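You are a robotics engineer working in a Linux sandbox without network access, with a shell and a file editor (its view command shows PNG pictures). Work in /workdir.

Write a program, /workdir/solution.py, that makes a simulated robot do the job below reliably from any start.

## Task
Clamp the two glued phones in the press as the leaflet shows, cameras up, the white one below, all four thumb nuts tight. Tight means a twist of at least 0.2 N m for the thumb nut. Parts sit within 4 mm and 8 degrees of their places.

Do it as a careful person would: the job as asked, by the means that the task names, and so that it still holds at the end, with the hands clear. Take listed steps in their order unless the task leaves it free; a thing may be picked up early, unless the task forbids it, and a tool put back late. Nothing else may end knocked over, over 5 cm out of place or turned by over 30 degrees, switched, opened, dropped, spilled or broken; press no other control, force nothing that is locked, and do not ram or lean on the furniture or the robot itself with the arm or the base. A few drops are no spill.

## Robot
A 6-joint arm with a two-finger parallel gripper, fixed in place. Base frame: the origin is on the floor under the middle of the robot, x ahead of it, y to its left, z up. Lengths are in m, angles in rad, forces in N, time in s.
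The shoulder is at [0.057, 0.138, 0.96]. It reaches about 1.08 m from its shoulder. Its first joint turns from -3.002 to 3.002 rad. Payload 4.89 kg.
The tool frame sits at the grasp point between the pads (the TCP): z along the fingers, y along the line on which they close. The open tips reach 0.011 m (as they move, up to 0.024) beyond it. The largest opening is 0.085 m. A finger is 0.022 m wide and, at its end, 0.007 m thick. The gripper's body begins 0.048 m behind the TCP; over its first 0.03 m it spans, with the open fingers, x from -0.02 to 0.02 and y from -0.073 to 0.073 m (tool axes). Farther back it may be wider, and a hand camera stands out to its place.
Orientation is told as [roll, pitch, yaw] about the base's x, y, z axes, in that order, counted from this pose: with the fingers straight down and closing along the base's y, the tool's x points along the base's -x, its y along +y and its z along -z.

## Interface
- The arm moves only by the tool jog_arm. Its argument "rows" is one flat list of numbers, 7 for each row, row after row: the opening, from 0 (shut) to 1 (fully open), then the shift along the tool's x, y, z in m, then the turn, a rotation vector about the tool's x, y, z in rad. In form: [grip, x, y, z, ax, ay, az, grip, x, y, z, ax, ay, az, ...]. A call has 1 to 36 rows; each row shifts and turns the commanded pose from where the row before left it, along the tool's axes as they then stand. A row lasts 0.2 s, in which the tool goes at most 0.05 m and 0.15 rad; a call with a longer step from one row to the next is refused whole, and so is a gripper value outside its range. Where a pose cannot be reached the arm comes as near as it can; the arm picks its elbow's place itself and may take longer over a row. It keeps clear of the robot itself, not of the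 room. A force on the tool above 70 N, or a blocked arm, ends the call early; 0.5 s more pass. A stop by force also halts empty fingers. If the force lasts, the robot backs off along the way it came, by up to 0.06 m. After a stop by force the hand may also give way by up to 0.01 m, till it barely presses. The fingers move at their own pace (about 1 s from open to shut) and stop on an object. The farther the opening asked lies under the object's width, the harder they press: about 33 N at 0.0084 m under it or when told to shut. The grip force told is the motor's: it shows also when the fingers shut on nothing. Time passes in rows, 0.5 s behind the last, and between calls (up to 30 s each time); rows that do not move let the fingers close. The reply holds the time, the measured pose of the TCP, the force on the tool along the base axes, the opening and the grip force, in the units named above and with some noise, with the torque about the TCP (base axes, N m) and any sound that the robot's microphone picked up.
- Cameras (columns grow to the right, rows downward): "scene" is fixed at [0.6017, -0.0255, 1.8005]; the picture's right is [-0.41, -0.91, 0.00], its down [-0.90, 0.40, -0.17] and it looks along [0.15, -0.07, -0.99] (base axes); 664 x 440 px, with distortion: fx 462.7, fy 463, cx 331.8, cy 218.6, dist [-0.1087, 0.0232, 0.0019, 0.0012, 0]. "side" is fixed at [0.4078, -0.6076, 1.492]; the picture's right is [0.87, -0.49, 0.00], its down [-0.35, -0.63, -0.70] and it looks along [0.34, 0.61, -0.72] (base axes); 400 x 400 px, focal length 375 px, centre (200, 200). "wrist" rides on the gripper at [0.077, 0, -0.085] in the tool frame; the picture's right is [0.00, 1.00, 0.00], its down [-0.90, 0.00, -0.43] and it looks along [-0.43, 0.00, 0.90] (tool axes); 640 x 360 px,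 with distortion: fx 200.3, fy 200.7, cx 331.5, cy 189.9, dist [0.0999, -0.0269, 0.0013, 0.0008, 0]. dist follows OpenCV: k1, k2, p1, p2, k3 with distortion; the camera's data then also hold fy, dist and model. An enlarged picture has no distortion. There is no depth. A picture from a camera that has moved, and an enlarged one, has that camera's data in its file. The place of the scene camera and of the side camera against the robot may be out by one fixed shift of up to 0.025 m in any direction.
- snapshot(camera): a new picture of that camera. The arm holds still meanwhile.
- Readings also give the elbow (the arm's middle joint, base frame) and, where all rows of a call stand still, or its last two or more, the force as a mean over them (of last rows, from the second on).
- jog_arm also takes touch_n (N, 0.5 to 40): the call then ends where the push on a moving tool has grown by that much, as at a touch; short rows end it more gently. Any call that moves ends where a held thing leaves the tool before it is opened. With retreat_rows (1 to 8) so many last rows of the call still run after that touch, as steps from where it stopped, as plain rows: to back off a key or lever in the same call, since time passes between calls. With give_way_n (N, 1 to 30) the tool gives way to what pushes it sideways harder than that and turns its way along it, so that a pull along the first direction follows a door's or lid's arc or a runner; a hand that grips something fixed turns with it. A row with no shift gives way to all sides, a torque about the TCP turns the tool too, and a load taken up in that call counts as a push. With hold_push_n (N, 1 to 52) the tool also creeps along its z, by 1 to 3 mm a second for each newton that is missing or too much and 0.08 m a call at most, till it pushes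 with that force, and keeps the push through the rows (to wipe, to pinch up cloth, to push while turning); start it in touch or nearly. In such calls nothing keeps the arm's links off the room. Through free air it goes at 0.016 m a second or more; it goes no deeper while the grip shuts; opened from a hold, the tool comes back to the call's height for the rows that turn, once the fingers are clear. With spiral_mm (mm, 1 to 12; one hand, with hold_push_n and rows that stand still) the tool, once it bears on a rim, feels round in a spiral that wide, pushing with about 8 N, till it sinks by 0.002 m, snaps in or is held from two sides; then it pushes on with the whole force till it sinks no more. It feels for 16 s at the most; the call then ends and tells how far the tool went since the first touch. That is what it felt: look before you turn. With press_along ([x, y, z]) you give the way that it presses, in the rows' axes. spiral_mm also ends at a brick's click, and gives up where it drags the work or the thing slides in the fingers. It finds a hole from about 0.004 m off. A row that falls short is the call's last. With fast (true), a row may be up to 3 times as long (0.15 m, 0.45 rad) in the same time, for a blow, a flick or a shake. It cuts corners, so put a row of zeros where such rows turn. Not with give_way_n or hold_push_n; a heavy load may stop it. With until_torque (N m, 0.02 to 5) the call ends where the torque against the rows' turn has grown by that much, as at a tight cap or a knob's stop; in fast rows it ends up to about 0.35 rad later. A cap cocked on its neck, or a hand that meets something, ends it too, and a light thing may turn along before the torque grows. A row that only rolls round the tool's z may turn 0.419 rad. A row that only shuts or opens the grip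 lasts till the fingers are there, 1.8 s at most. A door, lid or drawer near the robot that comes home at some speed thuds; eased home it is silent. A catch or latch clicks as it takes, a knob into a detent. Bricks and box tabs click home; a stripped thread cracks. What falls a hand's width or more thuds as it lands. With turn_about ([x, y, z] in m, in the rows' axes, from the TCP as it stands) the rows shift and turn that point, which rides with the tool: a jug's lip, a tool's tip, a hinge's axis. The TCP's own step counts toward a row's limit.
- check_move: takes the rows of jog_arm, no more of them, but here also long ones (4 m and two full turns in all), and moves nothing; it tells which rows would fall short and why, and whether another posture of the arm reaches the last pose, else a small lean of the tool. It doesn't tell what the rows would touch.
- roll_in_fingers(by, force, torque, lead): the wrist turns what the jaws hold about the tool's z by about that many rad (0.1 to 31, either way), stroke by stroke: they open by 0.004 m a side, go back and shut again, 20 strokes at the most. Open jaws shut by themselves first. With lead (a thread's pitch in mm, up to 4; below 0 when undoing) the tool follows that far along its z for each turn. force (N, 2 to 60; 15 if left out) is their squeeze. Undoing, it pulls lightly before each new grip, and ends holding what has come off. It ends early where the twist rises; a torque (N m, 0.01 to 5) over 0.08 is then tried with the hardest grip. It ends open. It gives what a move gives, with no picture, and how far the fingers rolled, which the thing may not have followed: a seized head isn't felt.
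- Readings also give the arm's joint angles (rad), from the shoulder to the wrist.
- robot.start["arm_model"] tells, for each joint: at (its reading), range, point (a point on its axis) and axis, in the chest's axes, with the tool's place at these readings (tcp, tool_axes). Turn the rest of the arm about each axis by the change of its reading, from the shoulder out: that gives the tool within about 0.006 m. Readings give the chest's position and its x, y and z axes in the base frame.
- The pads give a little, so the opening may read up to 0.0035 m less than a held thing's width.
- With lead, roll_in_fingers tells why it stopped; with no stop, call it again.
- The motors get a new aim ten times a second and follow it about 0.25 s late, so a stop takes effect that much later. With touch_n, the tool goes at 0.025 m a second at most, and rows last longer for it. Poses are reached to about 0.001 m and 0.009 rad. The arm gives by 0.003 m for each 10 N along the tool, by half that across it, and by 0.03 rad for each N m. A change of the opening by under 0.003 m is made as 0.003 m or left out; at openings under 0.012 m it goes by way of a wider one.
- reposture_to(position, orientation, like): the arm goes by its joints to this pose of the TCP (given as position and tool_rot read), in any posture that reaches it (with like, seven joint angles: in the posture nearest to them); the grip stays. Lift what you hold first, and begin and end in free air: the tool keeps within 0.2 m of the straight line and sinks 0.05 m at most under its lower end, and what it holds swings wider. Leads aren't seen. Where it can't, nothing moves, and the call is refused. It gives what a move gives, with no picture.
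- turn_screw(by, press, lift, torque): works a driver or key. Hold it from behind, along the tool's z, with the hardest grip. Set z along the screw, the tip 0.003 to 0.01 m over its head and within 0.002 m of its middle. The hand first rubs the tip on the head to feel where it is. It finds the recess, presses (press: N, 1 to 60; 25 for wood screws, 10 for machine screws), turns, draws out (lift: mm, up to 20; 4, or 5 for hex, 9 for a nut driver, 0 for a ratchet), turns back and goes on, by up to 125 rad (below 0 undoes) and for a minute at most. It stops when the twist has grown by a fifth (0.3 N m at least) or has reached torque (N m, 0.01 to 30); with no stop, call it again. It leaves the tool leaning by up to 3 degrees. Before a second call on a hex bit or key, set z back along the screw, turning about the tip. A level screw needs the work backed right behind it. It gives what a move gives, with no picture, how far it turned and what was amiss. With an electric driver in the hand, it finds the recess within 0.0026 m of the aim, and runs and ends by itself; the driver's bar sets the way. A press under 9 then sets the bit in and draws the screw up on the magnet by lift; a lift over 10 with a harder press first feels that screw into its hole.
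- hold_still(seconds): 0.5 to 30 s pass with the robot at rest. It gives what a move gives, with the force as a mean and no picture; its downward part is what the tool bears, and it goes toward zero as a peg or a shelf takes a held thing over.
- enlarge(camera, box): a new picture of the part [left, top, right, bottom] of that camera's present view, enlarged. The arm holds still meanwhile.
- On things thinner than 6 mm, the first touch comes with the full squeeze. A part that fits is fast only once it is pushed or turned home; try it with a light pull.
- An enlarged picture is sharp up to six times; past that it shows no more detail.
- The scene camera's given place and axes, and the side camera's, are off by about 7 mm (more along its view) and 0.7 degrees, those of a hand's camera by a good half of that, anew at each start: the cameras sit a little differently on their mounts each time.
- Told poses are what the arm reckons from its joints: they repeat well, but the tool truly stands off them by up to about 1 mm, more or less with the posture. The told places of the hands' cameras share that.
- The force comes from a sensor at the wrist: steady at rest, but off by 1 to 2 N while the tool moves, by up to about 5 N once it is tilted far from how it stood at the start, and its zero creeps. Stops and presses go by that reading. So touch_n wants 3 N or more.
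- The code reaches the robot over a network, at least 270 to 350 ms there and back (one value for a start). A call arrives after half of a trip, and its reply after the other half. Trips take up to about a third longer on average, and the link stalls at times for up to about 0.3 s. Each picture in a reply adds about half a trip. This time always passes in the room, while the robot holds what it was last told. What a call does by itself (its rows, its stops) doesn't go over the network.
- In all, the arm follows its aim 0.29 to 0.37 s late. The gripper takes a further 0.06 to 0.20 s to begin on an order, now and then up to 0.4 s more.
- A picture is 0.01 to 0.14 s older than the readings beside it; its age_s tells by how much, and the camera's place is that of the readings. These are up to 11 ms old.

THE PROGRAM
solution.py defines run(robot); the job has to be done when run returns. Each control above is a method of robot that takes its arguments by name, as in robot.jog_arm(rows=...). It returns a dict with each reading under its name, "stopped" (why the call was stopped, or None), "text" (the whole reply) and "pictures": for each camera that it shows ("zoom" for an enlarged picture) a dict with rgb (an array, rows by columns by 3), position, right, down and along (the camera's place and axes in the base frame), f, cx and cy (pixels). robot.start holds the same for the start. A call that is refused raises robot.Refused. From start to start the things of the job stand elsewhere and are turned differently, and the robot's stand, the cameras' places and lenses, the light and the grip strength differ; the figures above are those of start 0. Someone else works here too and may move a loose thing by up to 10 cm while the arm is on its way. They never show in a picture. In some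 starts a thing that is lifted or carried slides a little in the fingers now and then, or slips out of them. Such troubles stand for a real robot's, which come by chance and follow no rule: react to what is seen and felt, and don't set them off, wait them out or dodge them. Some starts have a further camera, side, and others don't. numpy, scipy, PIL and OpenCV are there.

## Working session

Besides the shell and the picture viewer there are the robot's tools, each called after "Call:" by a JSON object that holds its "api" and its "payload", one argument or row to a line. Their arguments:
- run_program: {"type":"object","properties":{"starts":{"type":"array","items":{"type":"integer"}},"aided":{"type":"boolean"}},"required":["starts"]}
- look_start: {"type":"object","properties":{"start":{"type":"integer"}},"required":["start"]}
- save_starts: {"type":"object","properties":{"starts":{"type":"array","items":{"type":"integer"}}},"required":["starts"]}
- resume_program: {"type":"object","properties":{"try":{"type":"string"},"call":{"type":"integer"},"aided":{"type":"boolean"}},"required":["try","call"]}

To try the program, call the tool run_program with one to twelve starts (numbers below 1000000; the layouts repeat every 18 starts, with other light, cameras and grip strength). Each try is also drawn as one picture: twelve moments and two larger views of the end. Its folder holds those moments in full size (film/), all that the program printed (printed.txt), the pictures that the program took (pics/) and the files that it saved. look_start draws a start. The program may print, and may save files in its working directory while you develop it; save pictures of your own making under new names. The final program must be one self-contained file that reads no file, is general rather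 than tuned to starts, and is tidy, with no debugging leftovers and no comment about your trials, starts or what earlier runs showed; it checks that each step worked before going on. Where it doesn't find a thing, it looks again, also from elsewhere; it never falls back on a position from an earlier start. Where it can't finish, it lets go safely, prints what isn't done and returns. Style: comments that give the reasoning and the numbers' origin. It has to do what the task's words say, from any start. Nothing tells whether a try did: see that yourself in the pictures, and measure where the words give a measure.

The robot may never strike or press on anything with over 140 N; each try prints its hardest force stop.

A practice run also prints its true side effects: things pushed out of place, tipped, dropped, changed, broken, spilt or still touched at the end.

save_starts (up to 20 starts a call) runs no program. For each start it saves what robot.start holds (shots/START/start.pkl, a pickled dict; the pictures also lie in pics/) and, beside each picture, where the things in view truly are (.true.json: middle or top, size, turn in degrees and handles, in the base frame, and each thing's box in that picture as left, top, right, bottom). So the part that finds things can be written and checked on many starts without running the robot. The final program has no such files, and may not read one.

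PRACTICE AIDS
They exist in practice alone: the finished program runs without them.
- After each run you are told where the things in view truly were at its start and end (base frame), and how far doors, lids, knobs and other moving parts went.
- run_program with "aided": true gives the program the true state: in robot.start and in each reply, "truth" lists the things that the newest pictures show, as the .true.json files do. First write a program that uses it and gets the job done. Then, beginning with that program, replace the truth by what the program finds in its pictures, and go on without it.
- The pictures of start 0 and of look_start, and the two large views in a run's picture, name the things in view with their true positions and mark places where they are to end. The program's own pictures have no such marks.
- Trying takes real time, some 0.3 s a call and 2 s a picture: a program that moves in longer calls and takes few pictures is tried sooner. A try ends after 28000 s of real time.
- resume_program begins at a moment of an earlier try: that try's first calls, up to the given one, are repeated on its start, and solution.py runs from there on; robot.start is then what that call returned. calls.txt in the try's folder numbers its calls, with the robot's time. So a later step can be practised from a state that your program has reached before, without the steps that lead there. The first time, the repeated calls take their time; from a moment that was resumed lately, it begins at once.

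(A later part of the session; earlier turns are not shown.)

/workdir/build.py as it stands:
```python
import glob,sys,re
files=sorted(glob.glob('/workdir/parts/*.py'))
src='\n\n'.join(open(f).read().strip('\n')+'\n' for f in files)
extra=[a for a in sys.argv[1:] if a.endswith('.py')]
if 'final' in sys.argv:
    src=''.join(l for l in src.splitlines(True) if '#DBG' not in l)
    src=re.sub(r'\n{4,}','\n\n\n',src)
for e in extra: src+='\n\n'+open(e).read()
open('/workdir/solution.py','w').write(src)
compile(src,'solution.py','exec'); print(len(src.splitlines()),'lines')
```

```bash
cd /workdir && python3 build.py && cat parts/60_bench.py
```

```text
2189 lines
# ---------------------------------------------------------------- the bench

BENCH_GUESS = 0.75                   # a usual bench height: only where the search begins
CARRY_HEIGHT = 125 * MM              # clears a nut on a stud's tip (106 mm)
SEARCH_HEIGHT = 195 * MM             # clears a pad that stands on end in the press
WORK_AREA = in_mm((-460, -310), (380, 300))    # round the press, from the wall to the next job
# The hand keeps out of these boxes round the press (lowest x, y, highest x, y, height): the
# wall, the things at the back of the bench, the next job and that job's leaflet.
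KEEP_OUT = in_mm((-900, -400, -465, 700, 900), (-465, 350, 900, 700, 120),
                 (345, -250, 900, 350, 60), (385, 150, 900, 350, 300))
KIT = {PAD: 3, WHITE: 1, GREEN: 1, PLATE: 1, PIN: 2, SLEEVE: 4, NUT: 4}


class Camera:
    """One of the robot's cameras, with what has been learned about it."""

    def __init__(self, robot, name):
        self.robot = robot
        self.name = name
        self.mount = np.eye(4)
        self.gain = 1.0
        self.plain = View(robot.start["pictures"][name], self.mount)

    def snapshot(self):
        picture = self.robot.snapshot(camera=self.name)["pictures"][self.name]
        return View(picture, self.mount, self.gain)

    def balance(self, view):
        """Set the colours by the mat in a view. Gives the mat's pixels, or None."""
        mat = mat_pixels(view)
        if mat is not None:
            self.gain = self.gain * MAT_COLOUR / np.median(view.rgb[mat], 0)
        return mat

    def pixels(self, points, told=None):
        return self.plain.project(points, (self.plain.told if told is None else told) @ self.mount)

    def enlarge(self, pixels):
        """An enlarged view that holds these pixels; more than six times adds nothing."""
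        size = np.array(self.plain.clear.shape[::-1])
        low, high = np.clip(pixels.min(0), 0, size), np.clip(pixels.max(0), 0, size)
        half = np.maximum((high - low) / 2, size / 12)
        middle = np.clip((low + high) / 2, half, size - half)
        box = [int(round(edge)) for edge in (*(middle - half), *(middle + half))]
        reply = self.robot.enlarge(camera=self.name, box=box)
        _DBG["truth"] = reply.get("truth")  #DBG
        return View(reply["pictures"]["zoom"], self.mount, self.gain)


class Bench:
    """Knows where things are, and takes the hand to them."""

    def __init__(self, robot):
        self.robot = robot
        self.arm = Arm(robot)
        _DBG["arm"], _DBG["job"] = self.arm, self  #DBG
        self.scene = Camera(robot, "scene")
        self.wrist = Camera(robot, "wrist")
        self.camera_in_hand = inverse(self.arm.measured()) @ self.wrist.plain.told
        self.level = BENCH_GUESS
        self.press = None                # at bench level
        self.mat = None                  # its lowest and highest corner in the press's frame
        self.rack = None
        self.surroundings = []           # as (pose, size), like all obstacles
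        self.loose = []
        self.mounted = []
        self.held = None
        self.clue = None                 # where a part that has left the map was last

    # ---- moving

    def holds(self):
        """Is the part still in the fingers? Without it they shut as far as they were told."""
        return self.held is not None and self.arm.width() > self.arm.opening + 2 * MM

    def has_dropped(self):
        return self.held is not None and not self.holds()

    def burden(self):
        """Points on the hand and on what it holds."""
        points = hand_cloud(round(self.arm.width(), 3))
        return points if self.held is None else np.vstack([points, self.held.cloud()])

    def carry_height(self):
        tops = [part.outline()[:, 2].max() - self.level + 20 * MM for part in self.loose]
        return max(tops + [CARRY_HEIGHT if self.clue is None else SEARCH_HEIGHT])

    def aloft(self, hand, height=None):
        """The pose moved up or down so that the lowest point of hand and load is at `height`."""
        lowest = apply(hand, self.burden())[:, 2].min() - self.level
        return self.arm.within_reach(raised(hand, (height or self.carry_height()) - lowest))

    def go(self, hand, step=36 * MM, floor=None):
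        """A move through free air, nowhere lower than `floor`.

        A part that slips out ends it, and the caller sees to that.
        """
        hand = self.arm.within_reach(hand)
        for _ in range(3):
            poses = self.arm.path(self.arm.aim, hand, step)
            if floor:
                poses = [max(at, self.aloft(at, floor), key=lambda at: at[2, 3]) for at in poses]
            stopped = self.arm.send(poses)
            if stopped: log("go stopped:", stopped[:70], self.arm.width())  #DBG
            if self.has_dropped() or self.arm.is_at(hand):
                return
            if stopped and "left the tool" not in stopped:
                raise Trouble(f"the arm met something on its way ({stopped})")
        log("go failed", show(hand), show(self.arm.measured()), self.arm.reading["joint angles"], self.arm.reading["text"][:300])  #DBG
        raise OutOfReach("the arm does not reach as far as it needs to")

    def rise(self):
        """Lift to carrying height; straight up for the first 4 cm, out of holes and off studs."""
        top = self.aloft(self.arm.aim)
        climb = top[2, 3] - self.arm.aim[2, 3]
        if apart(top, self.arm.aim) > 1 * MM and climb > 45 * MM:
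            self.go(raised(self.arm.aim, 40 * MM), step=20 * MM)
        if climb > 3 * MM and not self.has_dropped():
            self.go(top, step=25 * MM)

    def travel(self, hand, height=None):
        """Over everything on the bench, and round what is taller, to above a pose."""
        self.rise()
        for stop in self.route(self.arm.aim, self.aloft(hand, height)):
            if not self.has_dropped():
                self.go(stop, floor=min(height or 1, self.carry_height()) - 3 * MM)

    def route(self, start, goal):
        """The stops of a way: straight or, near the leaflet or the wall, by the mat's front."""
        def in_front(hand):
            x, y, z = apply(inverse(self.press), hand[:3, 3])
            x = np.clip(x, *self.mat[:, 0] + in_mm(50, -70))
            return pose(apply(self.press, [x, min(y, -30 * MM), z]), hand[:3, :3])

        def room(poses):
            return min(self.gaps(hand, self.burden(), self.surroundings).min() for hand in poses)

        if not self.surroundings:
            return [goal]
        routes = ([goal], [in_front(start), goal], [in_front(goal), goal],
                  [in_front(start), in_front(goal), goal])
        enough = min(25 * MM, room([start, goal]) - 3 * MM)
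        return max(routes, key=lambda stops: min(enough, room(
            hand for leg in zip([start] + stops, stops) for hand in self.arm.path(*leg))))

    def park(self, towards):
        """Clear the scene camera's view: drawn in, and turned to the side away from the wall."""
        bearing = max(self.arm.bearing(towards) - 50 * DEG, SWING_LIMIT + 25 * DEG)
        self.travel(hand_pose(self.arm.shoulder + 0.38 * heading(bearing), bearing), 0.235)

    # ---- room

    def solids(self, but=None):
        fixed = [(self.press, BASE_SIZE)]
        fixed += [(self.press @ flat(*stud, 0), STUD_SIZE) for stud in STUDS]
        parts = self.loose + self.mounted + [self.rack] * (self.rack is not None)
        return (fixed + [solid for part in parts if part is not but for solid in part.solids()]
                + self.surroundings)

    def gaps(self, hand, points, solids):
        """How far the wrist and some points of the hand stay from each obstacle."""
        return np.minimum(clearances(apply(hand, points), solids).min(1),
                          clearances(self.arm.wrist(hand)[0], solids).min(1) - HOUSING_RADIUS)

    def off_mat(self, points):
        """How far points stand out beyond the mat."""
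        local = apply(inverse(self.press), points)[:, :2]
        return max((self.mat[0] - local).max(), (local - self.mat[1]).max())

    def strain(self, option, solids, target, load):
        """What a pose of the hand costs for want of reach and room: endless without them."""
        hand, cloud = option.hand, hand_cloud(option.width)
        points = apply(hand, cloud)
        if hand_lean(hand) > MAX_LEAN or points[:, 2].min() < self.level + 0.8 * MM:
            return np.inf
        spare, _, last = self.arm.posture(hand)
        spare = min(spare, self.arm.posture(raised(hand, 45 * MM))[0])
        if (spare < 6 * MM or abs(last) > ROLL_LIMIT or self.arm.is_cramped(hand)
                or self.arm.wrist(hand)[0][:, 2].min() < self.level + HOUSING_RADIUS
                or target and clearances(points, target).min() < -1.5 * MM):
            return np.inf
        gaps = self.gaps(hand, cloud if load is None else np.vstack([cloud, load]), solids)
        if gaps.min() < 0:
            return np.inf
        # Only the mat is known for sure to hold nothing but the job's own things.
        local = apply(inverse(self.press), points)
        beyond = max(self.mat[0, 0] - local[:, 0].min(), *(local[:, :2].max(0) - self.mat[1]), 0)
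        return ((np.clip(12 * MM - gaps, 0, None) ** 2).sum() / (4 * MM) ** 2
                + 2 * (beyond / (50 * MM)) ** 2 + 4 * max(0, 1 - spare / (25 * MM))
                + 0.3 * abs(last - self.arm.posture(self.arm.aim)[2]))

    def best(self, options, around=None, load=None):
        """The best option that is in reach and has room, or None.

        `around` is a part that the fingers are to go round, `load` more points that need room.
        """
        solids, target = self.solids(but=around), around and around.solids()
        chosen, lowest = None, np.inf
        t0, n = _time.time(), 0  #DBG
        for option in sorted(options, key=lambda option: option.cost):
            if option.cost >= lowest:
                break
            n += 1  #DBG
            cost = option.cost + self.strain(option, solids, target, load)
            if cost < lowest:
                chosen, lowest = option, cost
        if chosen and chosen.width < FULL_OPENING: log("  best of %d (%.1fs) cost %.1f/%.1f gap %.1f" % (n, _time.time() - t0, chosen.cost, lowest, self.gaps(chosen.hand, hand_cloud(chosen.width), solids).min() / MM), "yaw/lean", *[np.round(np.array(a) / DEG) for a in yaw_and_lean(chosen.hand)], "spare %.3f j6 %.2f" % self.arm.posture(chosen.hand)[::2], "w %.1f" % (chosen.width / MM), chosen.square)  #DBG
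        if not chosen: log("  best of %d: none" % n)  #DBG
        return chosen

    # ---- looking

    def look(self, points, margin):
        """An enlarged hand camera view of some points and a margin round them."""
        hand = self.arm.measured()
        around = np.vstack([points + margin * heading(yaw) for yaw in np.arange(4) * np.pi / 2])
        view = self.wrist.enlarge(self.wrist.pixels(around, hand @ self.camera_in_hand))
        # Only a finger's near half can hide what lies between the fingers.
        for side in (1, -1):
            view.hide(apply(self.hand_in(view), [
                (x, side * (y + 0.5 * MM), z) for z, half, inner, outer
                in finger_sections(self.arm.width()) for x in (0, half) for y in (inner, outer)]))
        return view

    def hand_in(self, view):
        """The hand's pose at a view; the camera's told pose has more digits than the tool's."""
        return view.told @ inverse(self.camera_in_hand)

    def spot_press(self):
        """The press as the scene camera sees it, with the arm out of the way."""
        for attempt in range(3):
            view = self.scene.snapshot() if attempt else self.scene.plain
            mat = self.scene.balance(view)
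            middle = self.arm.aim[:3, 3]
            if mat is not None:
                ray = view.camera[:3, :3] @ [*(np.median(np.argwhere(mat), 0)[::-1] - view.centre)
                                             / view.focal, 1]
                middle = view.camera[:3, 3] + ray * (self.level - view.camera[2, 3]) / ray[2]
            self.park(middle)
            found = find([self.scene.snapshot()], BASE, np.r_[middle[:2], self.level], 0.35,
                         depth=30 * MM)
            if found and found[0][0] > 0.55:
                return self.facing_robot(found[0][1])
        raise Trouble("the press is not to be seen")

    def facing_robot(self, press):
        """The press looks the same from both sides; its y is to point away from the robot."""
        away = press[:2, 1] @ (press[:2, 3] - self.arm.shoulder[:2]) > 0
        return press if away else press @ flat(0, 0, 0, np.pi)

    def calibrate(self):
        """Measure the press and the bench height, and correct both cameras by them."""
        spotted = self.spot_press()
        self.level = spotted[2, 3]
        press = self.approach_press(spotted)
        self.level = press[2, 3]
        # Opposite views cancel the camera's error; two heights and side steps tell a turn
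        # of the camera from a shift.
        sights = []
        for yaw, x, y, height in ((180, 0, 0, 0.17), (90, 0.04, -0.02, 0.125),
                                  (90, -0.04, -0.02, 0.17), (0, 0, 0, 0.115)):
            self.travel(hand_pose(apply(press, [x, y, 0]), yaw_of(press) + yaw * DEG), height)
            view = self.look(apply(press, BASE.body), 20 * MM)
            frame, score = refine(view, BASE, press, 12 * MM, 15 * MM)
            log("calib", round(score, 2), show(inverse(press) @ frame), sketch(view, [(BASE, frame)], "base"))  #DBG
            if score > 0.45:
                sights.append((view, frame))
        if len(sights) < 3:
            raise Trouble("the press could not be measured")
        press = adjust(press, sights, 30 * MM)[0]
        self.level = press[2, 3] = self.feel_top(press) - BASE_SIZE[2]
        self.press, self.wrist.mount = adjust(press, sights, 0)
        log("press", show(self.press), "mount", show(self.wrist.mount), "scene", show(inverse(self.press) @ spotted))  #DBG
        told = self.scene.plain.told
        self.scene.mount = inverse(told) @ self.press @ inverse(spotted) @ told

    def approach_press(self, spotted):
        """Find the press with the hand camera; the scene camera is off by up to 3 cm."""
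        for attempt, yaw in enumerate((90, 180, 0)):
            self.travel(hand_pose(apply(spotted, [0, -0.03, 0]), yaw_of(spotted) + yaw * DEG), 0.19)
            if attempt == 0:
                self.wrist.balance(self.wrist.snapshot())
            view = self.look(apply(spotted, BASE.body), 70 * MM)
            centres = spotted[:3, 3] + np.outer(in_mm(-45, -30, -15, 0, 15, 30, 45), UP)
            found = [pair for at in centres for pair in find([view], BASE, at, 0.17, depth=15 * MM)]
            score, press = max(found, key=lambda pair: pair[0], default=(0, None))
            log("first sight", round(score, 2))  #DBG
            if score > 0.5:
                return self.facing_robot(press)
        raise Trouble("the hand camera does not find the press")

    def feel_top(self, press):
        """The height of the press's top, by a touch of the shut fingers."""
        hand = hand_pose(apply(press, [0, 0, BASE_SIZE[2] + tip_reach(0)]), yaw_of(press))
        self.arm.opening = 0.0
        self.travel(hand)
        self.go(raised(hand, 20 * MM))
        if not self.arm.move(raised(hand, -25 * MM), step=1.5 * MM, touch_n=3.5):
            raise Trouble("the press is not where it was seen")
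        self.arm.pause(0.5)
        log("touch", self.arm.reading["position"], "off by %.1f" % ((self.arm.measured() - hand)[2, 3] / MM))  #DBG
        return self.arm.measured()[2, 3] - tip_reach(0)

    # ---- the map of loose parts

    def missing(self, kind):
        """How many parts of a kind are neither mounted nor on the map."""
        return KIT[kind] - sum(part.kind is kind for part in self.mounted + self.loose)

    def known(self):
        return ([Part(BASE, self.press)] + [self.rack] * (self.rack is not None)
                + self.mounted + self.loose)

    def in_work_area(self, point):
        local = apply(inverse(self.press), point)[:2]
        return (WORK_AREA[0] < local).all() and (local < WORK_AREA[1]).all()

    def overview(self):
        """The work area in four enlarged pictures of the scene camera."""
        self.park(self.press[:3, 3])
        corners = self.scene.pixels(apply(self.press, list(product(*WORK_AREA.T, [0]))))
        low = np.maximum(corners.min(0), 0)
        size = np.minimum(corners.max(0), self.scene.plain.clear.shape[::-1]) - low
        return [self.scene.enlarge(low + size * (0.44 * np.array([i, j]) + [[0], [0.56]]))
                for i in (0, 1) for j in (0, 1)]

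    def survey(self):
        """Map the mat, the leaflet and the parts as they lie at the start."""
        views, centre = self.overview(), self.press[:3, 3]
        self.mat = mat_corners(views, self.press)
        log("mat", np.round(self.mat.ravel() / MM))  #DBG
        self.surroundings = [(self.press @ flat((x0 + x1) / 2, (y0 + y1) / 2, 0),
                              np.array([x1 - x0, y1 - y0, height]))
                             for x0, y0, x1, y1, height in KEEP_OUT] + [self.find_leaflet()]
        sightings = [(score, kind, frame) for kind in [RACK, *KIT] if kind is not PIN
                     for score, frame in find(views, kind, centre, 0.52)]
        for score, kind, frame in sorted(sightings, key=lambda sighting: -sighting[0]):
            frame[2, 3] = self.level
            taken = any(apart(frame, other.frame) < 0.4 * (kind.size[1] + other.kind.size[1])
                        for other in self.known())
            if taken or not self.in_work_area(frame[:3, 3]):
                continue
            if kind is RACK:
                self.rack = self.rack or Part(RACK, frame)
            elif self.missing(kind):
                self.loose.append(Part(kind, frame))
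                self.loose[-1].note_lens(best_view(views, frame))
            log("  stock", kind.name, round(score, 2), np.round((inverse(self.press) @ frame)[:2, 3] / MM))  #DBG
        for seat in self.rack_seats():
            frame, score = refine(best_view(views, seat), PIN, seat, 4 * MM, 0)
            self.loose += [Part(PIN, frame)] * (score > 0.25)

    def find_leaflet(self):
        """The leaflet on its light stand behind the mat, as an obstacle with a margin."""
        guess = self.press @ flat(50 * MM, self.mat[1, 1] + 65 * MM, 0)
        guesses = grid(x=(-0.12, 0.12, 0.008), y=(-0.07, 0.07, 0.004), yaw=(-0.35, 0.35, 0.025))
        spread = [0.05, 0.05, 0.003, 0.01, 0, 0.2]
        frame, share = fit([self.scene.snapshot()], LEAFLET, guess, spread, guess, guesses, 4 * MM)
        log("leaflet", round(share, 2), show(inverse(self.press) @ frame))  #DBG
        size = LEAFLET.size + in_mm(30, 30, 30)
        if share < 0.4:
            # Not made out: keep clear of all the room that it could take up.
            frame, size = guess, size + in_mm(140, 80, 0)
        return frame @ pose(axes=turn([-25 * DEG, 0, 0])), size

    # ---- searching

    def forget(self, part):
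        """Take a part that is not where it was thought to be off the map."""
        self.loose.remove(part)
        self.clue = part.middle()

    def rack_seats(self):
        return [self.rack.frame @ pose(hole) for hole in RACK_HOLES] if self.rack else []

    def search(self, kind, seats):
        """Find a part that is not on the map. Gives whether one was found.

        A part in plain view scores 0.6 and more, a bare spot 0.1. What scores in between is
        half hidden or a look-alike, and is only tried if nothing better shows anywhere.
        """
        seats, found = seats + self.rack_seats() * (kind is PIN), []
        for spot in self.likely_spots(kind):
            self.clue = spot
            score, part = self.examine(kind, spot, seats)
            if score > 0.15 and np.hypot(*(part.middle() - spot)[:2]) > 70 * MM:
                score, part = self.examine(kind, part.middle(), seats)
            found.append((score, part))
            if score > 0.52:
                break
        score, part = max(found, key=lambda pair: pair[0])
        if score > 0.35:
            self.loose.append(part)
            self.clue = None
        return score > 0.35

    def likely_spots(self, kind):
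        """Where it was last, then where the scene camera sees its like, then all over the mat."""
        tried = [self.clue] * (self.clue is not None)
        yield from tried
        views, centre = self.overview(), self.press[:3, 3]
        for view in views:
            view.hide(apply(self.surroundings[-1][0], filling(self.surroundings[-1][1])[0]))
            for part in self.known():
                if part.kind.tint == kind.tint:
                    view.hide(part.cloud(4 * MM))
        spots = [frame[:3, 3] for _, frame in find(views, kind, centre, 0.52)]
        spots = list(filter(self.in_work_area, [*spots, *blots(views, kind, centre, 0.52)]))
        log("  spots", np.round(apply(inverse(self.press), np.reshape(spots, (-1, 3)))[:, :2] / MM).tolist())  #DBG
        all_over = apply(self.press, list(product((0, -0.22, 0.22), (0.03, -0.14), [0])))
        for spot in [*spots[:5], *all_over]:
            if all(np.hypot(*(spot - other)[:2]) > 50 * MM for other in tried):
                tried.append(spot)
                yield spot

    def examine(self, kind, spot, seats):
        """Look at a spot from five sides. Gives the likeliest new part there, and its score."""
        spot = np.r_[spot[:2], self.level]
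        self.rise()
        self.arm.grip(FULL_OPENING)
        stands = [self.best(
            Option(self.aloft(hand_pose(spot - back * heading(yaw + by), yaw + by)),
                   abs(by) / (6 * DEG) + abs(back - 110 * MM) / (15 * MM), FULL_OPENING)
            for by, back in product(np.array([0, -18, 18]) * DEG, np.arange(-90, 280, 40) * MM))
            for yaw in yaw_of(self.press) + (18 + 72 * np.arange(5)) * DEG]
        views = []
        hands = [stand.hand for stand in stands if stand]
        for hand in sorted(hands, key=lambda hand: self.arm.posture(hand)[2]):
            self.travel(hand)
            views.append(self.look(np.array([spot, spot + 80 * MM * UP]), SEARCH_HALF))
        if len(views) < 2:
            return 0.0, None
        dump(kind, spot, views, self, seats)  #DBG
        mat = apply(self.press, list(product(*self.mat.T, [0])))
        space = Space(views, kind, spot, self.known(), self.solids(), mat)
        score, part = make_out(views, space, kind, seats)
        log("examined", kind.name, np.round(apply(inverse(self.press), spot)[:2] / MM), "score %.2f at" % score, np.round(apply(inverse(self.press), part.middle()) / MM, 1), "lean %.0f" % (lean_of(part.frame) / DEG), sheet(views, part), check_truth(part))  #DBG
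        return score, part
```

Call:
{"api": "run_program", "payload": {
  "starts": [89,95,96,97,98,99,200,201,202,203,204,205]
}}

```text
start 89: the program ran to its end; ended at 1317 s after 639 calls; force stops 0; side effects: none; picture: runs/032_start89/film.png
truly, at the start (base frame, m): silicone pad middle [0.638, 0.241, 0.734], turned -85.0 degrees; glued phone middle [0.634, -0.232, 0.735], turned -77.0 degrees; silicone pad middle [0.731, 0.226, 0.734], turned 102.0 degrees; glued phone middle [0.733, -0.167, 0.735], turned -83.0 degrees; silicone pad middle [0.831, 0.206, 0.734], turned -89.0 degrees; press plate middle [0.861, -0.217, 0.746], turned -119.0 degrees; stop pin middle [0.895, 0.245, 0.761], turned -90.0 degrees; stop pin middle [0.895, 0.205, 0.761], turned -90.0 degrees; buffer sleeve middle [0.909, 0.079, 0.737], turned 144.0 degrees; buffer sleeve middle [0.593, -0.072, 0.737], turned 118.0 degrees; buffer sleeve middle [0.599, 0.125, 0.737], turned -165.0 degrees; buffer sleeve middle [0.87, -0.089, 0.737], turned -82.0 degrees; thumb nut middle [0.676, 0.04, 0.737], turned -109.0 degrees; thumb nut middle [0.672, 0.122, 0.737], turned 110.0 degrees; thumb nut middle [0.563, 0.295, 0.737], turned 38.0 degrees; thumb nut middle [0.669, -0.065, 0.737], turned -175.0 degrees
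truly, at the end (base frame, m): silicone pad middle [0.79, 0.021, 0.751], turned -90.0 degrees; glued phone middle [0.791, 0.022, 0.76], turned -90.0 degrees; silicone pad middle [0.791, 0.022, 0.769], turned 90.0 degrees; glued phone middle [0.79, 0.022, 0.778], turned -90.0 degrees; silicone pad middle [0.791, 0.021, 0.787], turned -91.0 degrees; press plate middle [0.791, 0.021, 0.806], turned -91.0 degrees; stop pin middle [0.789, -0.049, 0.763], turned -100.0 degrees; stop pin middle [0.791, 0.091, 0.763], turned -87.0 degrees; buffer sleeve middle [0.756, -0.027, 0.805], turned 122.0 degrees; buffer sleeve middle [0.823, -0.027, 0.805], turned 132.0 degrees; buffer sleeve middle [0.756, 0.069, 0.806], turned -166.0 degrees; buffer sleeve middle [0.824, 0.069, 0.805], turned -75.0 degrees; thumb nut middle [0.824, 0.068, 0.82], turned -111.0 degrees; thumb nut middle [0.756, -0.027, 0.82], turned -128.0 degrees; thumb nut middle [0.823, -0.028, 0.82], turned -18.0 degrees; thumb nut middle [0.757, 0.069, 0.82], turned -6.0 degrees
The phones are clamped and all four nuts are tight.
real 2383 sim 1316

start 95: the program ran to its end; ended at 1601 s after 772 calls; force stops 0; side effects: none; picture: runs/032_start95/film.png
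truly, at the start (base frame, m): silicone pad middle [0.612, 0.097, 0.734], turned -108.0 degrees; glued phone middle [0.599, -0.304, 0.735], turned -65.0 degrees; silicone pad middle [0.722, 0.075, 0.734], turned -84.0 degrees; glued phone middle [0.705, -0.337, 0.735], turned -89.0 degrees; silicone pad middle [0.831, 0.099, 0.734], turned -90.0 degrees; press plate middle [0.848, -0.341, 0.746], turned -98.0 degrees; stop pin middle [0.895, 0.095, 0.761], turned -90.0 degrees; stop pin middle [0.895, 0.055, 0.761], turned -90.0 degrees; buffer sleeve middle [0.755, 0.219, 0.737], turned -90.0 degrees; buffer sleeve middle [0.888, -0.161, 0.737], turned -121.0 degrees; buffer sleeve middle [0.669, -0.177, 0.737], turned -10.0 degrees; buffer sleeve middle [0.694, -0.223, 0.737], turned 11.0 degrees; thumb nut middle [0.699, -0.136, 0.737], turned -88.0 degrees; thumb nut middle [0.647, -0.063, 0.737], turned -124.0 degrees; thumb nut middle [0.587, -0.142, 0.737], turned 40.0 degrees; thumb nut middle [0.901, -0.219, 0.737], turned 28.0 degrees
truly, at the end (base frame, m): silicone pad middle [0.789, -0.129, 0.752], turned -90.0 degrees; glued phone middle [0.789, -0.128, 0.76], turned -91.0 degrees; silicone pad middle [0.789, -0.128, 0.769], turned -91.0 degrees; glued phone middle [0.789, -0.129, 0.778], turned -91.0 degrees; silicone pad middle [0.789, -0.128, 0.787], turned -91.0 degrees; press plate middle [0.79, -0.129, 0.807], turned -90.0 degrees; stop pin middle [0.789, -0.199, 0.763], turned -90.0 degrees; stop pin middle [0.789, -0.059, 0.763], turned -102.0 degrees; buffer sleeve middle [0.822, -0.081, 0.805], turned -114.0 degrees; buffer sleeve middle [0.755, -0.177, 0.806], turned -125.0 degrees; buffer sleeve middle [0.822, -0.177, 0.805], turned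 -17.0 degrees; buffer sleeve middle [0.755, -0.081, 0.806], turned 16.0 degrees; thumb nut middle [0.822, -0.178, 0.82], turned -74.0 degrees; thumb nut middle [0.823, -0.082, 0.82], turned -176.0 degrees; thumb nut middle [0.756, -0.081, 0.82], turned 165.0 degrees; thumb nut middle [0.755, -0.177, 0.82], turned 106.0 degrees
The phones are clamped and all four nuts are tight.
real 2735 sim 1600

start 96: the program ran to its end; ended at 1305 s after 628 calls; force stops 0; side effects: none; picture: runs/032_start96/film.png
truly, at the start (base frame, m): silicone pad middle [0.556, 0.214, 0.734], turned -57.0 degrees; glued phone middle [0.563, -0.27, 0.735], turned -56.0 degrees; silicone pad middle [0.718, 0.282, 0.734], turned 4.0 degrees; glued phone middle [0.68, -0.205, 0.735], turned -95.0 degrees; silicone pad middle [0.973, 0.25, 0.734], turned 99.0 degrees; press plate middle [0.804, -0.232, 0.746], turned -116.0 degrees; stop pin middle [0.845, 0.195, 0.761], turned -90.0 degrees; stop pin middle [0.845, 0.155, 0.761], turned -90.0 degrees; buffer sleeve middle [0.689, 0.145, 0.737], turned 19.0 degrees; buffer sleeve middle [0.764, 0.09, 0.737], turned 145.0 degrees; buffer sleeve middle [0.567, -0.076, 0.737], turned -54.0 degrees; buffer sleeve middle [0.652, -0.339, 0.737], turned 96.0 degrees; thumb nut middle [0.57, 0.014, 0.737], turned 131.0 degrees; thumb nut middle [0.644, 0.096, 0.737], turned -134.0 degrees; thumb nut middle [0.664, 0.199, 0.737], turned -98.0 degrees; thumb nut middle [0.614, -0.094, 0.737], turned 164.0 degrees
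truly, at the end (base frame, m): silicone pad middle [0.74, -0.03, 0.752], turned -90.0 degrees; glued phone middle [0.741, -0.029, 0.76], turned -90.0 degrees; silicone pad middle [0.741, -0.028, 0.769], turned -90.0 degrees; glued phone middle [0.741, -0.026, 0.778], turned -90.0 degrees; silicone pad middle [0.741, -0.026, 0.787], turned 90.0 degrees; press plate middle [0.741, -0.029, 0.807], turned -90.0 degrees; stop pin middle [0.74, -0.1, 0.763], turned -90.0 degrees; stop pin middle [0.74, 0.042, 0.763], turned -87.0 degrees; buffer sleeve middle [0.706, 0.019, 0.806], turned 21.0 degrees; buffer sleeve middle [0.706, -0.077, 0.806], turned 112.0 degrees; buffer sleeve middle [0.773, -0.077, 0.806], turned -36.0 degrees; buffer sleeve middle [0.773, 0.018, 0.805], turned 111.0 degrees; thumb nut middle [0.774, -0.078, 0.82], turned -105.0 degrees; thumb nut middle [0.774, 0.018, 0.82], turned 168.0 degrees; thumb nut middle [0.707, -0.078, 0.82], turned 55.0 degrees; thumb nut middle [0.707, 0.018, 0.82], turned -29.0 degrees
The phones are clamped and all four nuts are tight.
real 2455 sim 1305

start 97: the program ran to its end; ended at 1331 s after 627 calls; force stops 0; side effects: none; picture: runs/032_start97/film.png
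truly, at the start (base frame, m): silicone pad middle [0.649, 0.268, 0.734], turned -91.0 degrees; glued phone middle [0.609, -0.251, 0.735], turned -2.0 degrees; silicone pad middle [0.728, 0.266, 0.734], turned -87.0 degrees; glued phone middle [0.73, -0.164, 0.735], turned -93.0 degrees; silicone pad middle [0.811, 0.265, 0.734], turned -84.0 degrees; press plate middle [0.85, -0.239, 0.746], turned -1.0 degrees; stop pin middle [0.895, 0.245, 0.761], turned -90.0 degrees; stop pin middle [0.895, 0.205, 0.761], turned -90.0 degrees; buffer sleeve middle [0.894, -0.017, 0.737], turned -78.0 degrees; buffer sleeve middle [0.655, -0.083, 0.737], turned 18.0 degrees; buffer sleeve middle [0.894, 0.151, 0.737], turned -69.0 degrees; buffer sleeve middle [0.559, -0.166, 0.737], turned -90.0 degrees; thumb nut middle [0.665, 0.02, 0.737], turned 23.0 degrees; thumb nut middle [0.799, 0.15, 0.737], turned -44.0 degrees; thumb nut middle [0.591, -0.075, 0.737], turned -164.0 degrees; thumb nut middle [0.825, -0.12, 0.737], turned -145.0 degrees
truly, at the end (base frame, m): silicone pad middle [0.789, 0.02, 0.751], turned -90.0 degrees; glued phone middle [0.79, 0.019, 0.76], turned -90.0 degrees; silicone pad middle [0.789, 0.022, 0.769], turned -90.0 degrees; glued phone middle [0.789, 0.019, 0.778], turned -90.0 degrees; silicone pad middle [0.789, 0.021, 0.786], turned -90.0 degrees; press plate middle [0.79, 0.021, 0.806], turned 90.0 degrees; stop pin middle [0.79, -0.05, 0.763], turned -90.0 degrees; stop pin middle [0.79, 0.091, 0.763], turned -90.0 degrees; buffer sleeve middle [0.823, 0.069, 0.805], turned -67.0 degrees; buffer sleeve middle [0.756, 0.068, 0.805], turned 20.0 degrees; buffer sleeve middle [0.756, -0.027, 0.806], turned -77.0 degrees; buffer sleeve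 middle [0.824, -0.027, 0.805], turned -68.0 degrees; thumb nut middle [0.756, 0.068, 0.82], turned -87.0 degrees; thumb nut middle [0.823, 0.068, 0.82], turned 7.0 degrees; thumb nut middle [0.823, -0.028, 0.82], turned -17.0 degrees; thumb nut middle [0.756, -0.028, 0.82], turned -12.0 degrees
The phones are clamped and all four nuts are tight.
real 2241 sim 1331

start 98: the program ran to its end; ended at 1203 s after 624 calls; force stops 0; side effects: none; picture: runs/032_start98/film.png
truly, at the start (base frame, m): silicone pad middle [0.663, 0.302, 0.734], turned -50.0 degrees; glued phone middle [0.515, -0.232, 0.735], turned -107.0 degrees; silicone pad middle [0.867, 0.297, 0.734], turned 72.0 degrees; glued phone middle [0.622, -0.235, 0.735], turned -91.0 degrees; silicone pad middle [0.565, 0.061, 0.734], turned 81.0 degrees; press plate middle [0.743, -0.224, 0.746], turned -120.0 degrees; stop pin middle [0.795, 0.195, 0.761], turned -90.0 degrees; stop pin middle [0.795, 0.155, 0.761], turned -90.0 degrees; buffer sleeve middle [0.655, 0.117, 0.737], turned -95.0 degrees; buffer sleeve middle [0.594, -0.126, 0.737], turned -100.0 degrees; buffer sleeve middle [0.762, 0.086, 0.737], turned 96.0 degrees; buffer sleeve middle [0.704, -0.343, 0.737], turned 134.0 degrees; thumb nut middle [0.674, 0.169, 0.737], turned -145.0 degrees; thumb nut middle [0.489, 0.135, 0.737], turned 14.0 degrees; thumb nut middle [0.492, -0.077, 0.737], turned 26.0 degrees; thumb nut middle [0.58, -0.071, 0.737], turned -76.0 degrees
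truly, at the end (base frame, m): silicone pad middle [0.69, -0.03, 0.769], turned -91.0 degrees; glued phone middle [0.69, -0.03, 0.76], turned -91.0 degrees; silicone pad middle [0.69, -0.029, 0.787], turned 89.0 degrees; glued phone middle [0.69, -0.03, 0.778], turned -91.0 degrees; silicone pad middle [0.691, -0.03, 0.751], turned 90.0 degrees; press plate middle [0.69, -0.03, 0.806], turned -91.0 degrees; stop pin middle [0.69, -0.101, 0.763], turned -90.0 degrees; stop pin middle [0.69, 0.04, 0.763], turned -158.0 degrees; buffer sleeve middle [0.656, 0.019, 0.805], turned -108.0 degrees; buffer sleeve middle [0.723, -0.078, 0.805], turned -104.0 degrees; buffer sleeve middle [0.723, 0.018, 0.805], turned 81.0 degrees; buffer sleeve middle [0.656, -0.077, 0.805], turned 149.0 degrees; thumb nut middle [0.656, -0.078, 0.82], turned -63.0 degrees; thumb nut middle [0.656, 0.018, 0.82], turned 97.0 degrees; thumb nut middle [0.723, -0.078, 0.82], turned -152.0 degrees; thumb nut middle [0.723, 0.018, 0.82], turned -60.0 degrees
The phones are clamped and all four nuts are tight.
real 2193 sim 1203

start 99: the program ran to its end; ended at 1251 s after 622 calls; force stops 0; side effects: none; picture: runs/032_start99/film.png
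truly, at the start (base frame, m): silicone pad middle [0.626, 0.199, 0.734], turned -172.0 degrees; glued phone middle [0.592, -0.373, 0.735], turned -87.0 degrees; silicone pad middle [0.67, 0.075, 0.734], turned -88.0 degrees; glued phone middle [0.688, -0.321, 0.735], turned -87.0 degrees; silicone pad middle [0.767, 0.062, 0.734], turned -98.0 degrees; press plate middle [0.803, -0.332, 0.746], turned -2.0 degrees; stop pin middle [0.845, 0.095, 0.761], turned -90.0 degrees; stop pin middle [0.845, 0.055, 0.761], turned -90.0 degrees; buffer sleeve middle [0.545, 0.018, 0.737], turned 30.0 degrees; buffer sleeve middle [0.555, -0.05, 0.737], turned 89.0 degrees; buffer sleeve middle [0.596, 0.013, 0.737], turned -163.0 degrees; buffer sleeve middle [0.608, 0.124, 0.737], turned -112.0 degrees; thumb nut middle [0.596, -0.173, 0.737], turned -25.0 degrees; thumb nut middle [0.592, -0.255, 0.737], turned 22.0 degrees; thumb nut middle [0.616, -0.077, 0.737], turned 52.0 degrees; thumb nut middle [0.523, -0.101, 0.737], turned 122.0 degrees
truly, at the end (base frame, m): silicone pad middle [0.742, -0.13, 0.752], turned 90.0 degrees; glued phone middle [0.74, -0.13, 0.76], turned -91.0 degrees; silicone pad middle [0.74, -0.129, 0.769], turned -91.0 degrees; glued phone middle [0.74, -0.127, 0.778], turned -91.0 degrees; silicone pad middle [0.741, -0.128, 0.787], turned -91.0 degrees; press plate middle [0.74, -0.129, 0.807], turned -91.0 degrees; stop pin middle [0.74, -0.2, 0.763], turned -101.0 degrees; stop pin middle [0.741, -0.059, 0.763], turned -90.0 degrees; buffer sleeve middle [0.773, -0.177, 0.806], turned 19.0 degrees; buffer sleeve middle [0.708, -0.081, 0.806], turned 112.0 degrees; buffer sleeve middle [0.774, -0.081, 0.805], turned -160.0 degrees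; buffer sleeve middle [0.706, -0.177, 0.806], turned -146.0 degrees; thumb nut middle [0.774, -0.082, 0.82], turned -51.0 degrees; thumb nut middle [0.707, -0.178, 0.82], turned 170.0 degrees; thumb nut middle [0.707, -0.082, 0.82], turned 160.0 degrees; thumb nut middle [0.774, -0.178, 0.82], turned 149.0 degrees
The phones are clamped and all four nuts are tight.
real 2247 sim 1251

start 200: the program ran to its end; ended at 1183 s after 596 calls; force stops 0; side effects: none; picture: runs/032_start200/film.png
truly, at the start (base frame, m): silicone pad middle [0.585, 0.188, 0.734], turned -96.0 degrees; glued phone middle [0.586, -0.179, 0.735], turned -91.0 degrees; silicone pad middle [0.677, 0.196, 0.734], turned -86.0 degrees; glued phone middle [0.674, -0.182, 0.735], turned -101.0 degrees; silicone pad middle [0.734, 0.395, 0.734], turned 0.0 degrees; press plate middle [0.797, -0.226, 0.746], turned -112.0 degrees; stop pin middle [0.845, 0.245, 0.761], turned -90.0 degrees; stop pin middle [0.845, 0.205, 0.761], turned -90.0 degrees; buffer sleeve middle [0.765, 0.225, 0.737], turned -153.0 degrees; buffer sleeve middle [0.748, 0.172, 0.737], turned 53.0 degrees; buffer sleeve middle [0.525, 0.059, 0.737], turned -28.0 degrees; buffer sleeve middle [0.643, 0.06, 0.737], turned -16.0 degrees; thumb nut middle [0.618, -0.014, 0.737], turned 86.0 degrees; thumb nut middle [0.55, -0.05, 0.737], turned -31.0 degrees; thumb nut middle [0.517, -0.116, 0.737], turned 130.0 degrees; thumb nut middle [0.845, -0.076, 0.737], turned -109.0 degrees
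truly, at the end (base frame, m): silicone pad middle [0.739, 0.02, 0.751], turned -90.0 degrees; glued phone middle [0.741, 0.021, 0.76], turned -91.0 degrees; silicone pad middle [0.741, 0.02, 0.769], turned -91.0 degrees; glued phone middle [0.741, 0.021, 0.778], turned -90.0 degrees; silicone pad middle [0.741, 0.021, 0.787], turned -91.0 degrees; press plate middle [0.741, 0.021, 0.806], turned -91.0 degrees; stop pin middle [0.74, -0.05, 0.763], turned -91.0 degrees; stop pin middle [0.741, 0.09, 0.763], turned -100.0 degrees; buffer sleeve middle [0.706, -0.027, 0.806], turned -180.0 degrees; buffer sleeve middle [0.774, 0.069, 0.805], turned 38.0 degrees; buffer sleeve middle [0.774, -0.028, 0.805], turned -31.0 degrees; buffer sleeve middle [0.707, 0.069, 0.805], turned -23.0 degrees; thumb nut middle [0.774, 0.068, 0.82], turned 7.0 degrees; thumb nut middle [0.707, 0.068, 0.82], turned 159.0 degrees; thumb nut middle [0.773, -0.028, 0.82], turned -109.0 degrees; thumb nut middle [0.707, -0.028, 0.82], turned -20.0 degrees
The phones are clamped and all four nuts are tight.
real 2234 sim 1183

start 201: the program ran to its end; ended at 1288 s after 637 calls; force stops 0; side effects: none; picture: runs/032_start201/film.png
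truly, at the start (base frame, m): silicone pad middle [0.62, 0.109, 0.734], turned -77.0 degrees; glued phone middle [0.615, -0.415, 0.735], turned -97.0 degrees; silicone pad middle [0.712, 0.037, 0.734], turned -85.0 degrees; glued phone middle [0.718, -0.393, 0.735], turned -84.0 degrees; silicone pad middle [0.916, 0.161, 0.734], turned -9.0 degrees; press plate middle [0.848, -0.423, 0.746], turned 29.0 degrees; stop pin middle [0.895, 0.045, 0.761], turned -90.0 degrees; stop pin middle [0.895, 0.005, 0.761], turned -90.0 degrees; buffer sleeve middle [0.563, -0.319, 0.737], turned -37.0 degrees; buffer sleeve middle [0.693, -0.068, 0.737], turned -88.0 degrees; buffer sleeve middle [0.824, 0.034, 0.737], turned 28.0 degrees; buffer sleeve middle [0.918, -0.3, 0.737], turned 7.0 degrees; thumb nut middle [0.641, -0.002, 0.737], turned -97.0 degrees; thumb nut middle [0.687, -0.17, 0.737], turned -154.0 degrees; thumb nut middle [0.587, -0.176, 0.737], turned -78.0 degrees; thumb nut middle [0.677, -0.278, 0.737], turned 117.0 degrees
truly, at the end (base frame, m): silicone pad middle [0.792, -0.18, 0.751], turned -90.0 degrees; glued phone middle [0.791, -0.178, 0.76], turned -91.0 degrees; silicone pad middle [0.791, -0.178, 0.769], turned -90.0 degrees; glued phone middle [0.791, -0.178, 0.778], turned -90.0 degrees; silicone pad middle [0.792, -0.179, 0.787], turned -90.0 degrees; press plate middle [0.792, -0.18, 0.806], turned 90.0 degrees; stop pin middle [0.791, -0.25, 0.763], turned -91.0 degrees; stop pin middle [0.791, -0.109, 0.763], turned -102.0 degrees; buffer sleeve middle [0.825, -0.228, 0.805], turned -17.0 degrees; buffer sleeve middle [0.758, -0.132, 0.806], turned -103.0 degrees; buffer sleeve middle [0.824, -0.132, 0.805], turned 21.0 degrees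; buffer sleeve middle [0.757, -0.227, 0.806], turned 3.0 degrees; thumb nut middle [0.757, -0.132, 0.82], turned 72.0 degrees; thumb nut middle [0.824, -0.132, 0.82], turned -174.0 degrees; thumb nut middle [0.824, -0.228, 0.82], turned -40.0 degrees; thumb nut middle [0.757, -0.228, 0.82], turned -102.0 degrees
The phones are clamped and all four nuts are tight.
real 2533 sim 1288

start 202: the program ran to its end; ended at 1198 s after 601 calls; force stops 0; side effects: none; picture: runs/032_start202/film.png
truly, at the start (base frame, m): silicone pad middle [0.494, -0.423, 0.734], turned 116.0 degrees; glued phone middle [0.231, -0.626, 0.735], turned -131.0 degrees; silicone pad middle [0.61, -0.331, 0.734], turned -108.0 degrees; glued phone middle [0.311, -0.693, 0.735], turned -141.0 degrees; silicone pad middle [0.686, -0.485, 0.734], turned -140.0 degrees; press plate middle [0.35, -0.808, 0.746], turned -123.0 degrees; stop pin middle [0.735, -0.53, 0.761], turned -135.0 degrees; stop pin middle [0.707, -0.559, 0.761], turned -135.0 degrees; buffer sleeve middle [0.395, -0.6, 0.737], turned 58.0 degrees; buffer sleeve middle [0.339, -0.457, 0.737], turned -126.0 degrees; buffer sleeve middle [0.398, -0.886, 0.737], turned -2.0 degrees; buffer sleeve middle [0.134, -0.684, 0.737], turned -60.0 degrees; thumb nut middle [0.596, -0.465, 0.737], turned 150.0 degrees; thumb nut middle [0.377, -0.538, 0.737], turned -100.0 degrees; thumb nut middle [0.519, -0.756, 0.737], turned 104.0 degrees; thumb nut middle [0.406, -0.487, 0.737], turned -23.0 degrees
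truly, at the end (base frame, m): silicone pad middle [0.503, -0.615, 0.752], turned 45.0 degrees; glued phone middle [0.504, -0.615, 0.76], turned -136.0 degrees; silicone pad middle [0.504, -0.615, 0.769], turned -136.0 degrees; glued phone middle [0.504, -0.615, 0.778], turned -136.0 degrees; silicone pad middle [0.504, -0.615, 0.787], turned -136.0 degrees; press plate middle [0.504, -0.615, 0.807], turned -136.0 degrees; stop pin middle [0.453, -0.665, 0.763], turned -145.0 degrees; stop pin middle [0.553, -0.566, 0.763], turned -145.0 degrees; buffer sleeve middle [0.514, -0.557, 0.806], turned 63.0 degrees; buffer sleeve middle [0.492, -0.672, 0.806], turned -121.0 degrees; buffer sleeve middle [0.446, -0.625, 0.806], turned 42.0 degrees; buffer sleeve middle [0.561, -0.605, 0.806], turned -27.0 degrees; thumb nut middle [0.561, -0.605, 0.82], turned 96.0 degrees; thumb nut middle [0.513, -0.557, 0.82], turned 15.0 degrees; thumb nut middle [0.445, -0.625, 0.82], turned -139.0 degrees; thumb nut middle [0.492, -0.673, 0.82], turned 47.0 degrees
The phones are clamped and all four nuts are tight.
real 2308 sim 1198

start 203: the program ran to its end; ended at 1201 s after 619 calls; force stops 0; side effects: none; picture: runs/032_start203/film.png
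truly, at the start (base frame, m): silicone pad middle [0.612, 0.097, 0.734], turned -108.0 degrees; glued phone middle [0.599, -0.304, 0.735], turned -65.0 degrees; silicone pad middle [0.722, 0.076, 0.734], turned -84.0 degrees; glued phone middle [0.705, -0.337, 0.735], turned -89.0 degrees; silicone pad middle [0.831, 0.1, 0.734], turned -90.0 degrees; press plate middle [0.848, -0.34, 0.746], turned -98.0 degrees; stop pin middle [0.895, 0.095, 0.761], turned -90.0 degrees; stop pin middle [0.895, 0.055, 0.761], turned -90.0 degrees; buffer sleeve middle [0.755, 0.219, 0.737], turned -90.0 degrees; buffer sleeve middle [0.888, -0.161, 0.737], turned -121.0 degrees; buffer sleeve middle [0.67, -0.176, 0.737], turned -10.0 degrees; buffer sleeve middle [0.694, -0.223, 0.737], turned 11.0 degrees; thumb nut middle [0.699, -0.136, 0.737], turned -88.0 degrees; thumb nut middle [0.647, -0.062, 0.737], turned -124.0 degrees; thumb nut middle [0.587, -0.142, 0.737], turned 40.0 degrees; thumb nut middle [0.901, -0.218, 0.737], turned 28.0 degrees
truly, at the end (base frame, m): silicone pad middle [0.789, -0.129, 0.751], turned -90.0 degrees; glued phone middle [0.79, -0.128, 0.76], turned -90.0 degrees; silicone pad middle [0.79, -0.128, 0.768], turned -90.0 degrees; glued phone middle [0.791, -0.131, 0.777], turned -90.0 degrees; silicone pad middle [0.791, -0.129, 0.786], turned -90.0 degrees; press plate middle [0.791, -0.129, 0.806], turned -90.0 degrees; stop pin middle [0.789, -0.2, 0.763], turned -101.0 degrees; stop pin middle [0.79, -0.059, 0.763], turned -90.0 degrees; buffer sleeve middle [0.823, -0.081, 0.805], turned -116.0 degrees; buffer sleeve middle [0.756, -0.177, 0.805], turned -144.0 degrees; buffer sleeve middle [0.823, -0.177, 0.805], turned -7.0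 degrees; buffer sleeve middle [0.756, -0.081, 0.805], turned 18.0 degrees; thumb nut middle [0.824, -0.081, 0.82], turned -104.0 degrees; thumb nut middle [0.757, -0.081, 0.82], turned 95.0 degrees; thumb nut middle [0.823, -0.177, 0.82], turned 90.0 degrees; thumb nut middle [0.756, -0.177, 0.82], turned 1.0 degrees
The phones are clamped and all four nuts are tight.
real 2283 sim 1201

start 204: the program ran to its end; ended at 1400 s after 693 calls; force stops 0; side effects: none; picture: runs/032_start204/film.png
truly, at the start (base frame, m): silicone pad middle [0.556, 0.214, 0.734], turned -57.0 degrees; glued phone middle [0.563, -0.27, 0.735], turned -56.0 degrees; silicone pad middle [0.718, 0.282, 0.734], turned 4.0 degrees; glued phone middle [0.68, -0.205, 0.735], turned -95.0 degrees; silicone pad middle [0.973, 0.25, 0.734], turned 99.0 degrees; press plate middle [0.804, -0.232, 0.746], turned -116.0 degrees; stop pin middle [0.845, 0.195, 0.761], turned -90.0 degrees; stop pin middle [0.845, 0.155, 0.761], turned -90.0 degrees; buffer sleeve middle [0.689, 0.145, 0.737], turned 19.0 degrees; buffer sleeve middle [0.764, 0.09, 0.737], turned 145.0 degrees; buffer sleeve middle [0.567, -0.076, 0.737], turned -54.0 degrees; buffer sleeve middle [0.652, -0.339, 0.737], turned 96.0 degrees; thumb nut middle [0.57, 0.014, 0.737], turned 131.0 degrees; thumb nut middle [0.644, 0.096, 0.737], turned -134.0 degrees; thumb nut middle [0.664, 0.199, 0.737], turned -98.0 degrees; thumb nut middle [0.614, -0.094, 0.737], turned 164.0 degrees
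truly, at the end (base frame, m): silicone pad middle [0.739, -0.03, 0.752], turned -90.0 degrees; glued phone middle [0.739, -0.031, 0.76], turned -90.0 degrees; silicone pad middle [0.74, -0.031, 0.769], turned -90.0 degrees; glued phone middle [0.74, -0.03, 0.778], turned -91.0 degrees; silicone pad middle [0.74, -0.031, 0.787], turned 89.0 degrees; press plate middle [0.74, -0.029, 0.807], turned -91.0 degrees; stop pin middle [0.739, -0.101, 0.763], turned -84.0 degrees; stop pin middle [0.74, 0.04, 0.763], turned -91.0 degrees; buffer sleeve middle [0.706, 0.018, 0.806], turned 11.0 degrees; buffer sleeve middle [0.705, -0.077, 0.806], turned 113.0 degrees; buffer sleeve middle [0.773, -0.078, 0.805], turned -43.0 degrees; buffer sleeve middle [0.773, 0.018, 0.805], turned 126.0 degrees; thumb nut middle [0.773, -0.079, 0.82], turned -72.0 degrees; thumb nut middle [0.773, 0.017, 0.82], turned 142.0 degrees; thumb nut middle [0.706, -0.078, 0.82], turned 39.0 degrees; thumb nut middle [0.706, 0.018, 0.82], turned -45.0 degrees
The phones are clamped and all four nuts are tight.
real 2368 sim 1399

start 205: the program ran to its end; ended at 1207 s after 621 calls; force stops 0; side effects: none; picture: runs/032_start205/film.png
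truly, at the start (base frame, m): silicone pad middle [0.649, 0.268, 0.734], turned -91.0 degrees; glued phone middle [0.609, -0.251, 0.735], turned -2.0 degrees; silicone pad middle [0.728, 0.266, 0.734], turned -87.0 degrees; glued phone middle [0.73, -0.164, 0.735], turned -93.0 degrees; silicone pad middle [0.811, 0.265, 0.734], turned -84.0 degrees; press plate middle [0.85, -0.239, 0.746], turned -1.0 degrees; stop pin middle [0.895, 0.245, 0.761], turned -90.0 degrees; stop pin middle [0.895, 0.205, 0.761], turned -90.0 degrees; buffer sleeve middle [0.894, -0.017, 0.737], turned -78.0 degrees; buffer sleeve middle [0.655, -0.083, 0.737], turned 18.0 degrees; buffer sleeve middle [0.894, 0.151, 0.737], turned -69.0 degrees; buffer sleeve middle [0.559, -0.166, 0.737], turned -90.0 degrees; thumb nut middle [0.665, 0.02, 0.737], turned 23.0 degrees; thumb nut middle [0.799, 0.15, 0.737], turned -44.0 degrees; thumb nut middle [0.591, -0.075, 0.737], turned -164.0 degrees; thumb nut middle [0.825, -0.12, 0.737], turned -145.0 degrees
truly, at the end (base frame, m): silicone pad middle [0.79, 0.02, 0.751], turned -90.0 degrees; glued phone middle [0.789, 0.021, 0.76], turned -91.0 degrees; silicone pad middle [0.79, 0.022, 0.769], turned -90.0 degrees; glued phone middle [0.789, 0.02, 0.778], turned -90.0 degrees; silicone pad middle [0.789, 0.021, 0.786], turned -90.0 degrees; press plate middle [0.79, 0.021, 0.806], turned 90.0 degrees; stop pin middle [0.79, -0.049, 0.763], turned -90.0 degrees; stop pin middle [0.79, 0.091, 0.763], turned -102.0 degrees; buffer sleeve middle [0.823, 0.069, 0.805], turned -64.0 degrees; buffer sleeve middle [0.756, 0.069, 0.805], turned 19.0 degrees; buffer sleeve middle [0.756, -0.027, 0.805], turned -90.0 degrees; buffer sleeve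 middle [0.823, -0.027, 0.805], turned -68.0 degrees; thumb nut middle [0.756, 0.069, 0.82], turned -133.0 degrees; thumb nut middle [0.823, 0.069, 0.82], turned -5.0 degrees; thumb nut middle [0.823, -0.027, 0.82], turned -179.0 degrees; thumb nut middle [0.756, -0.027, 0.82], turned -31.0 degrees
The phones are clamped and all four nuts are tight.
real 2364 sim 1207
```

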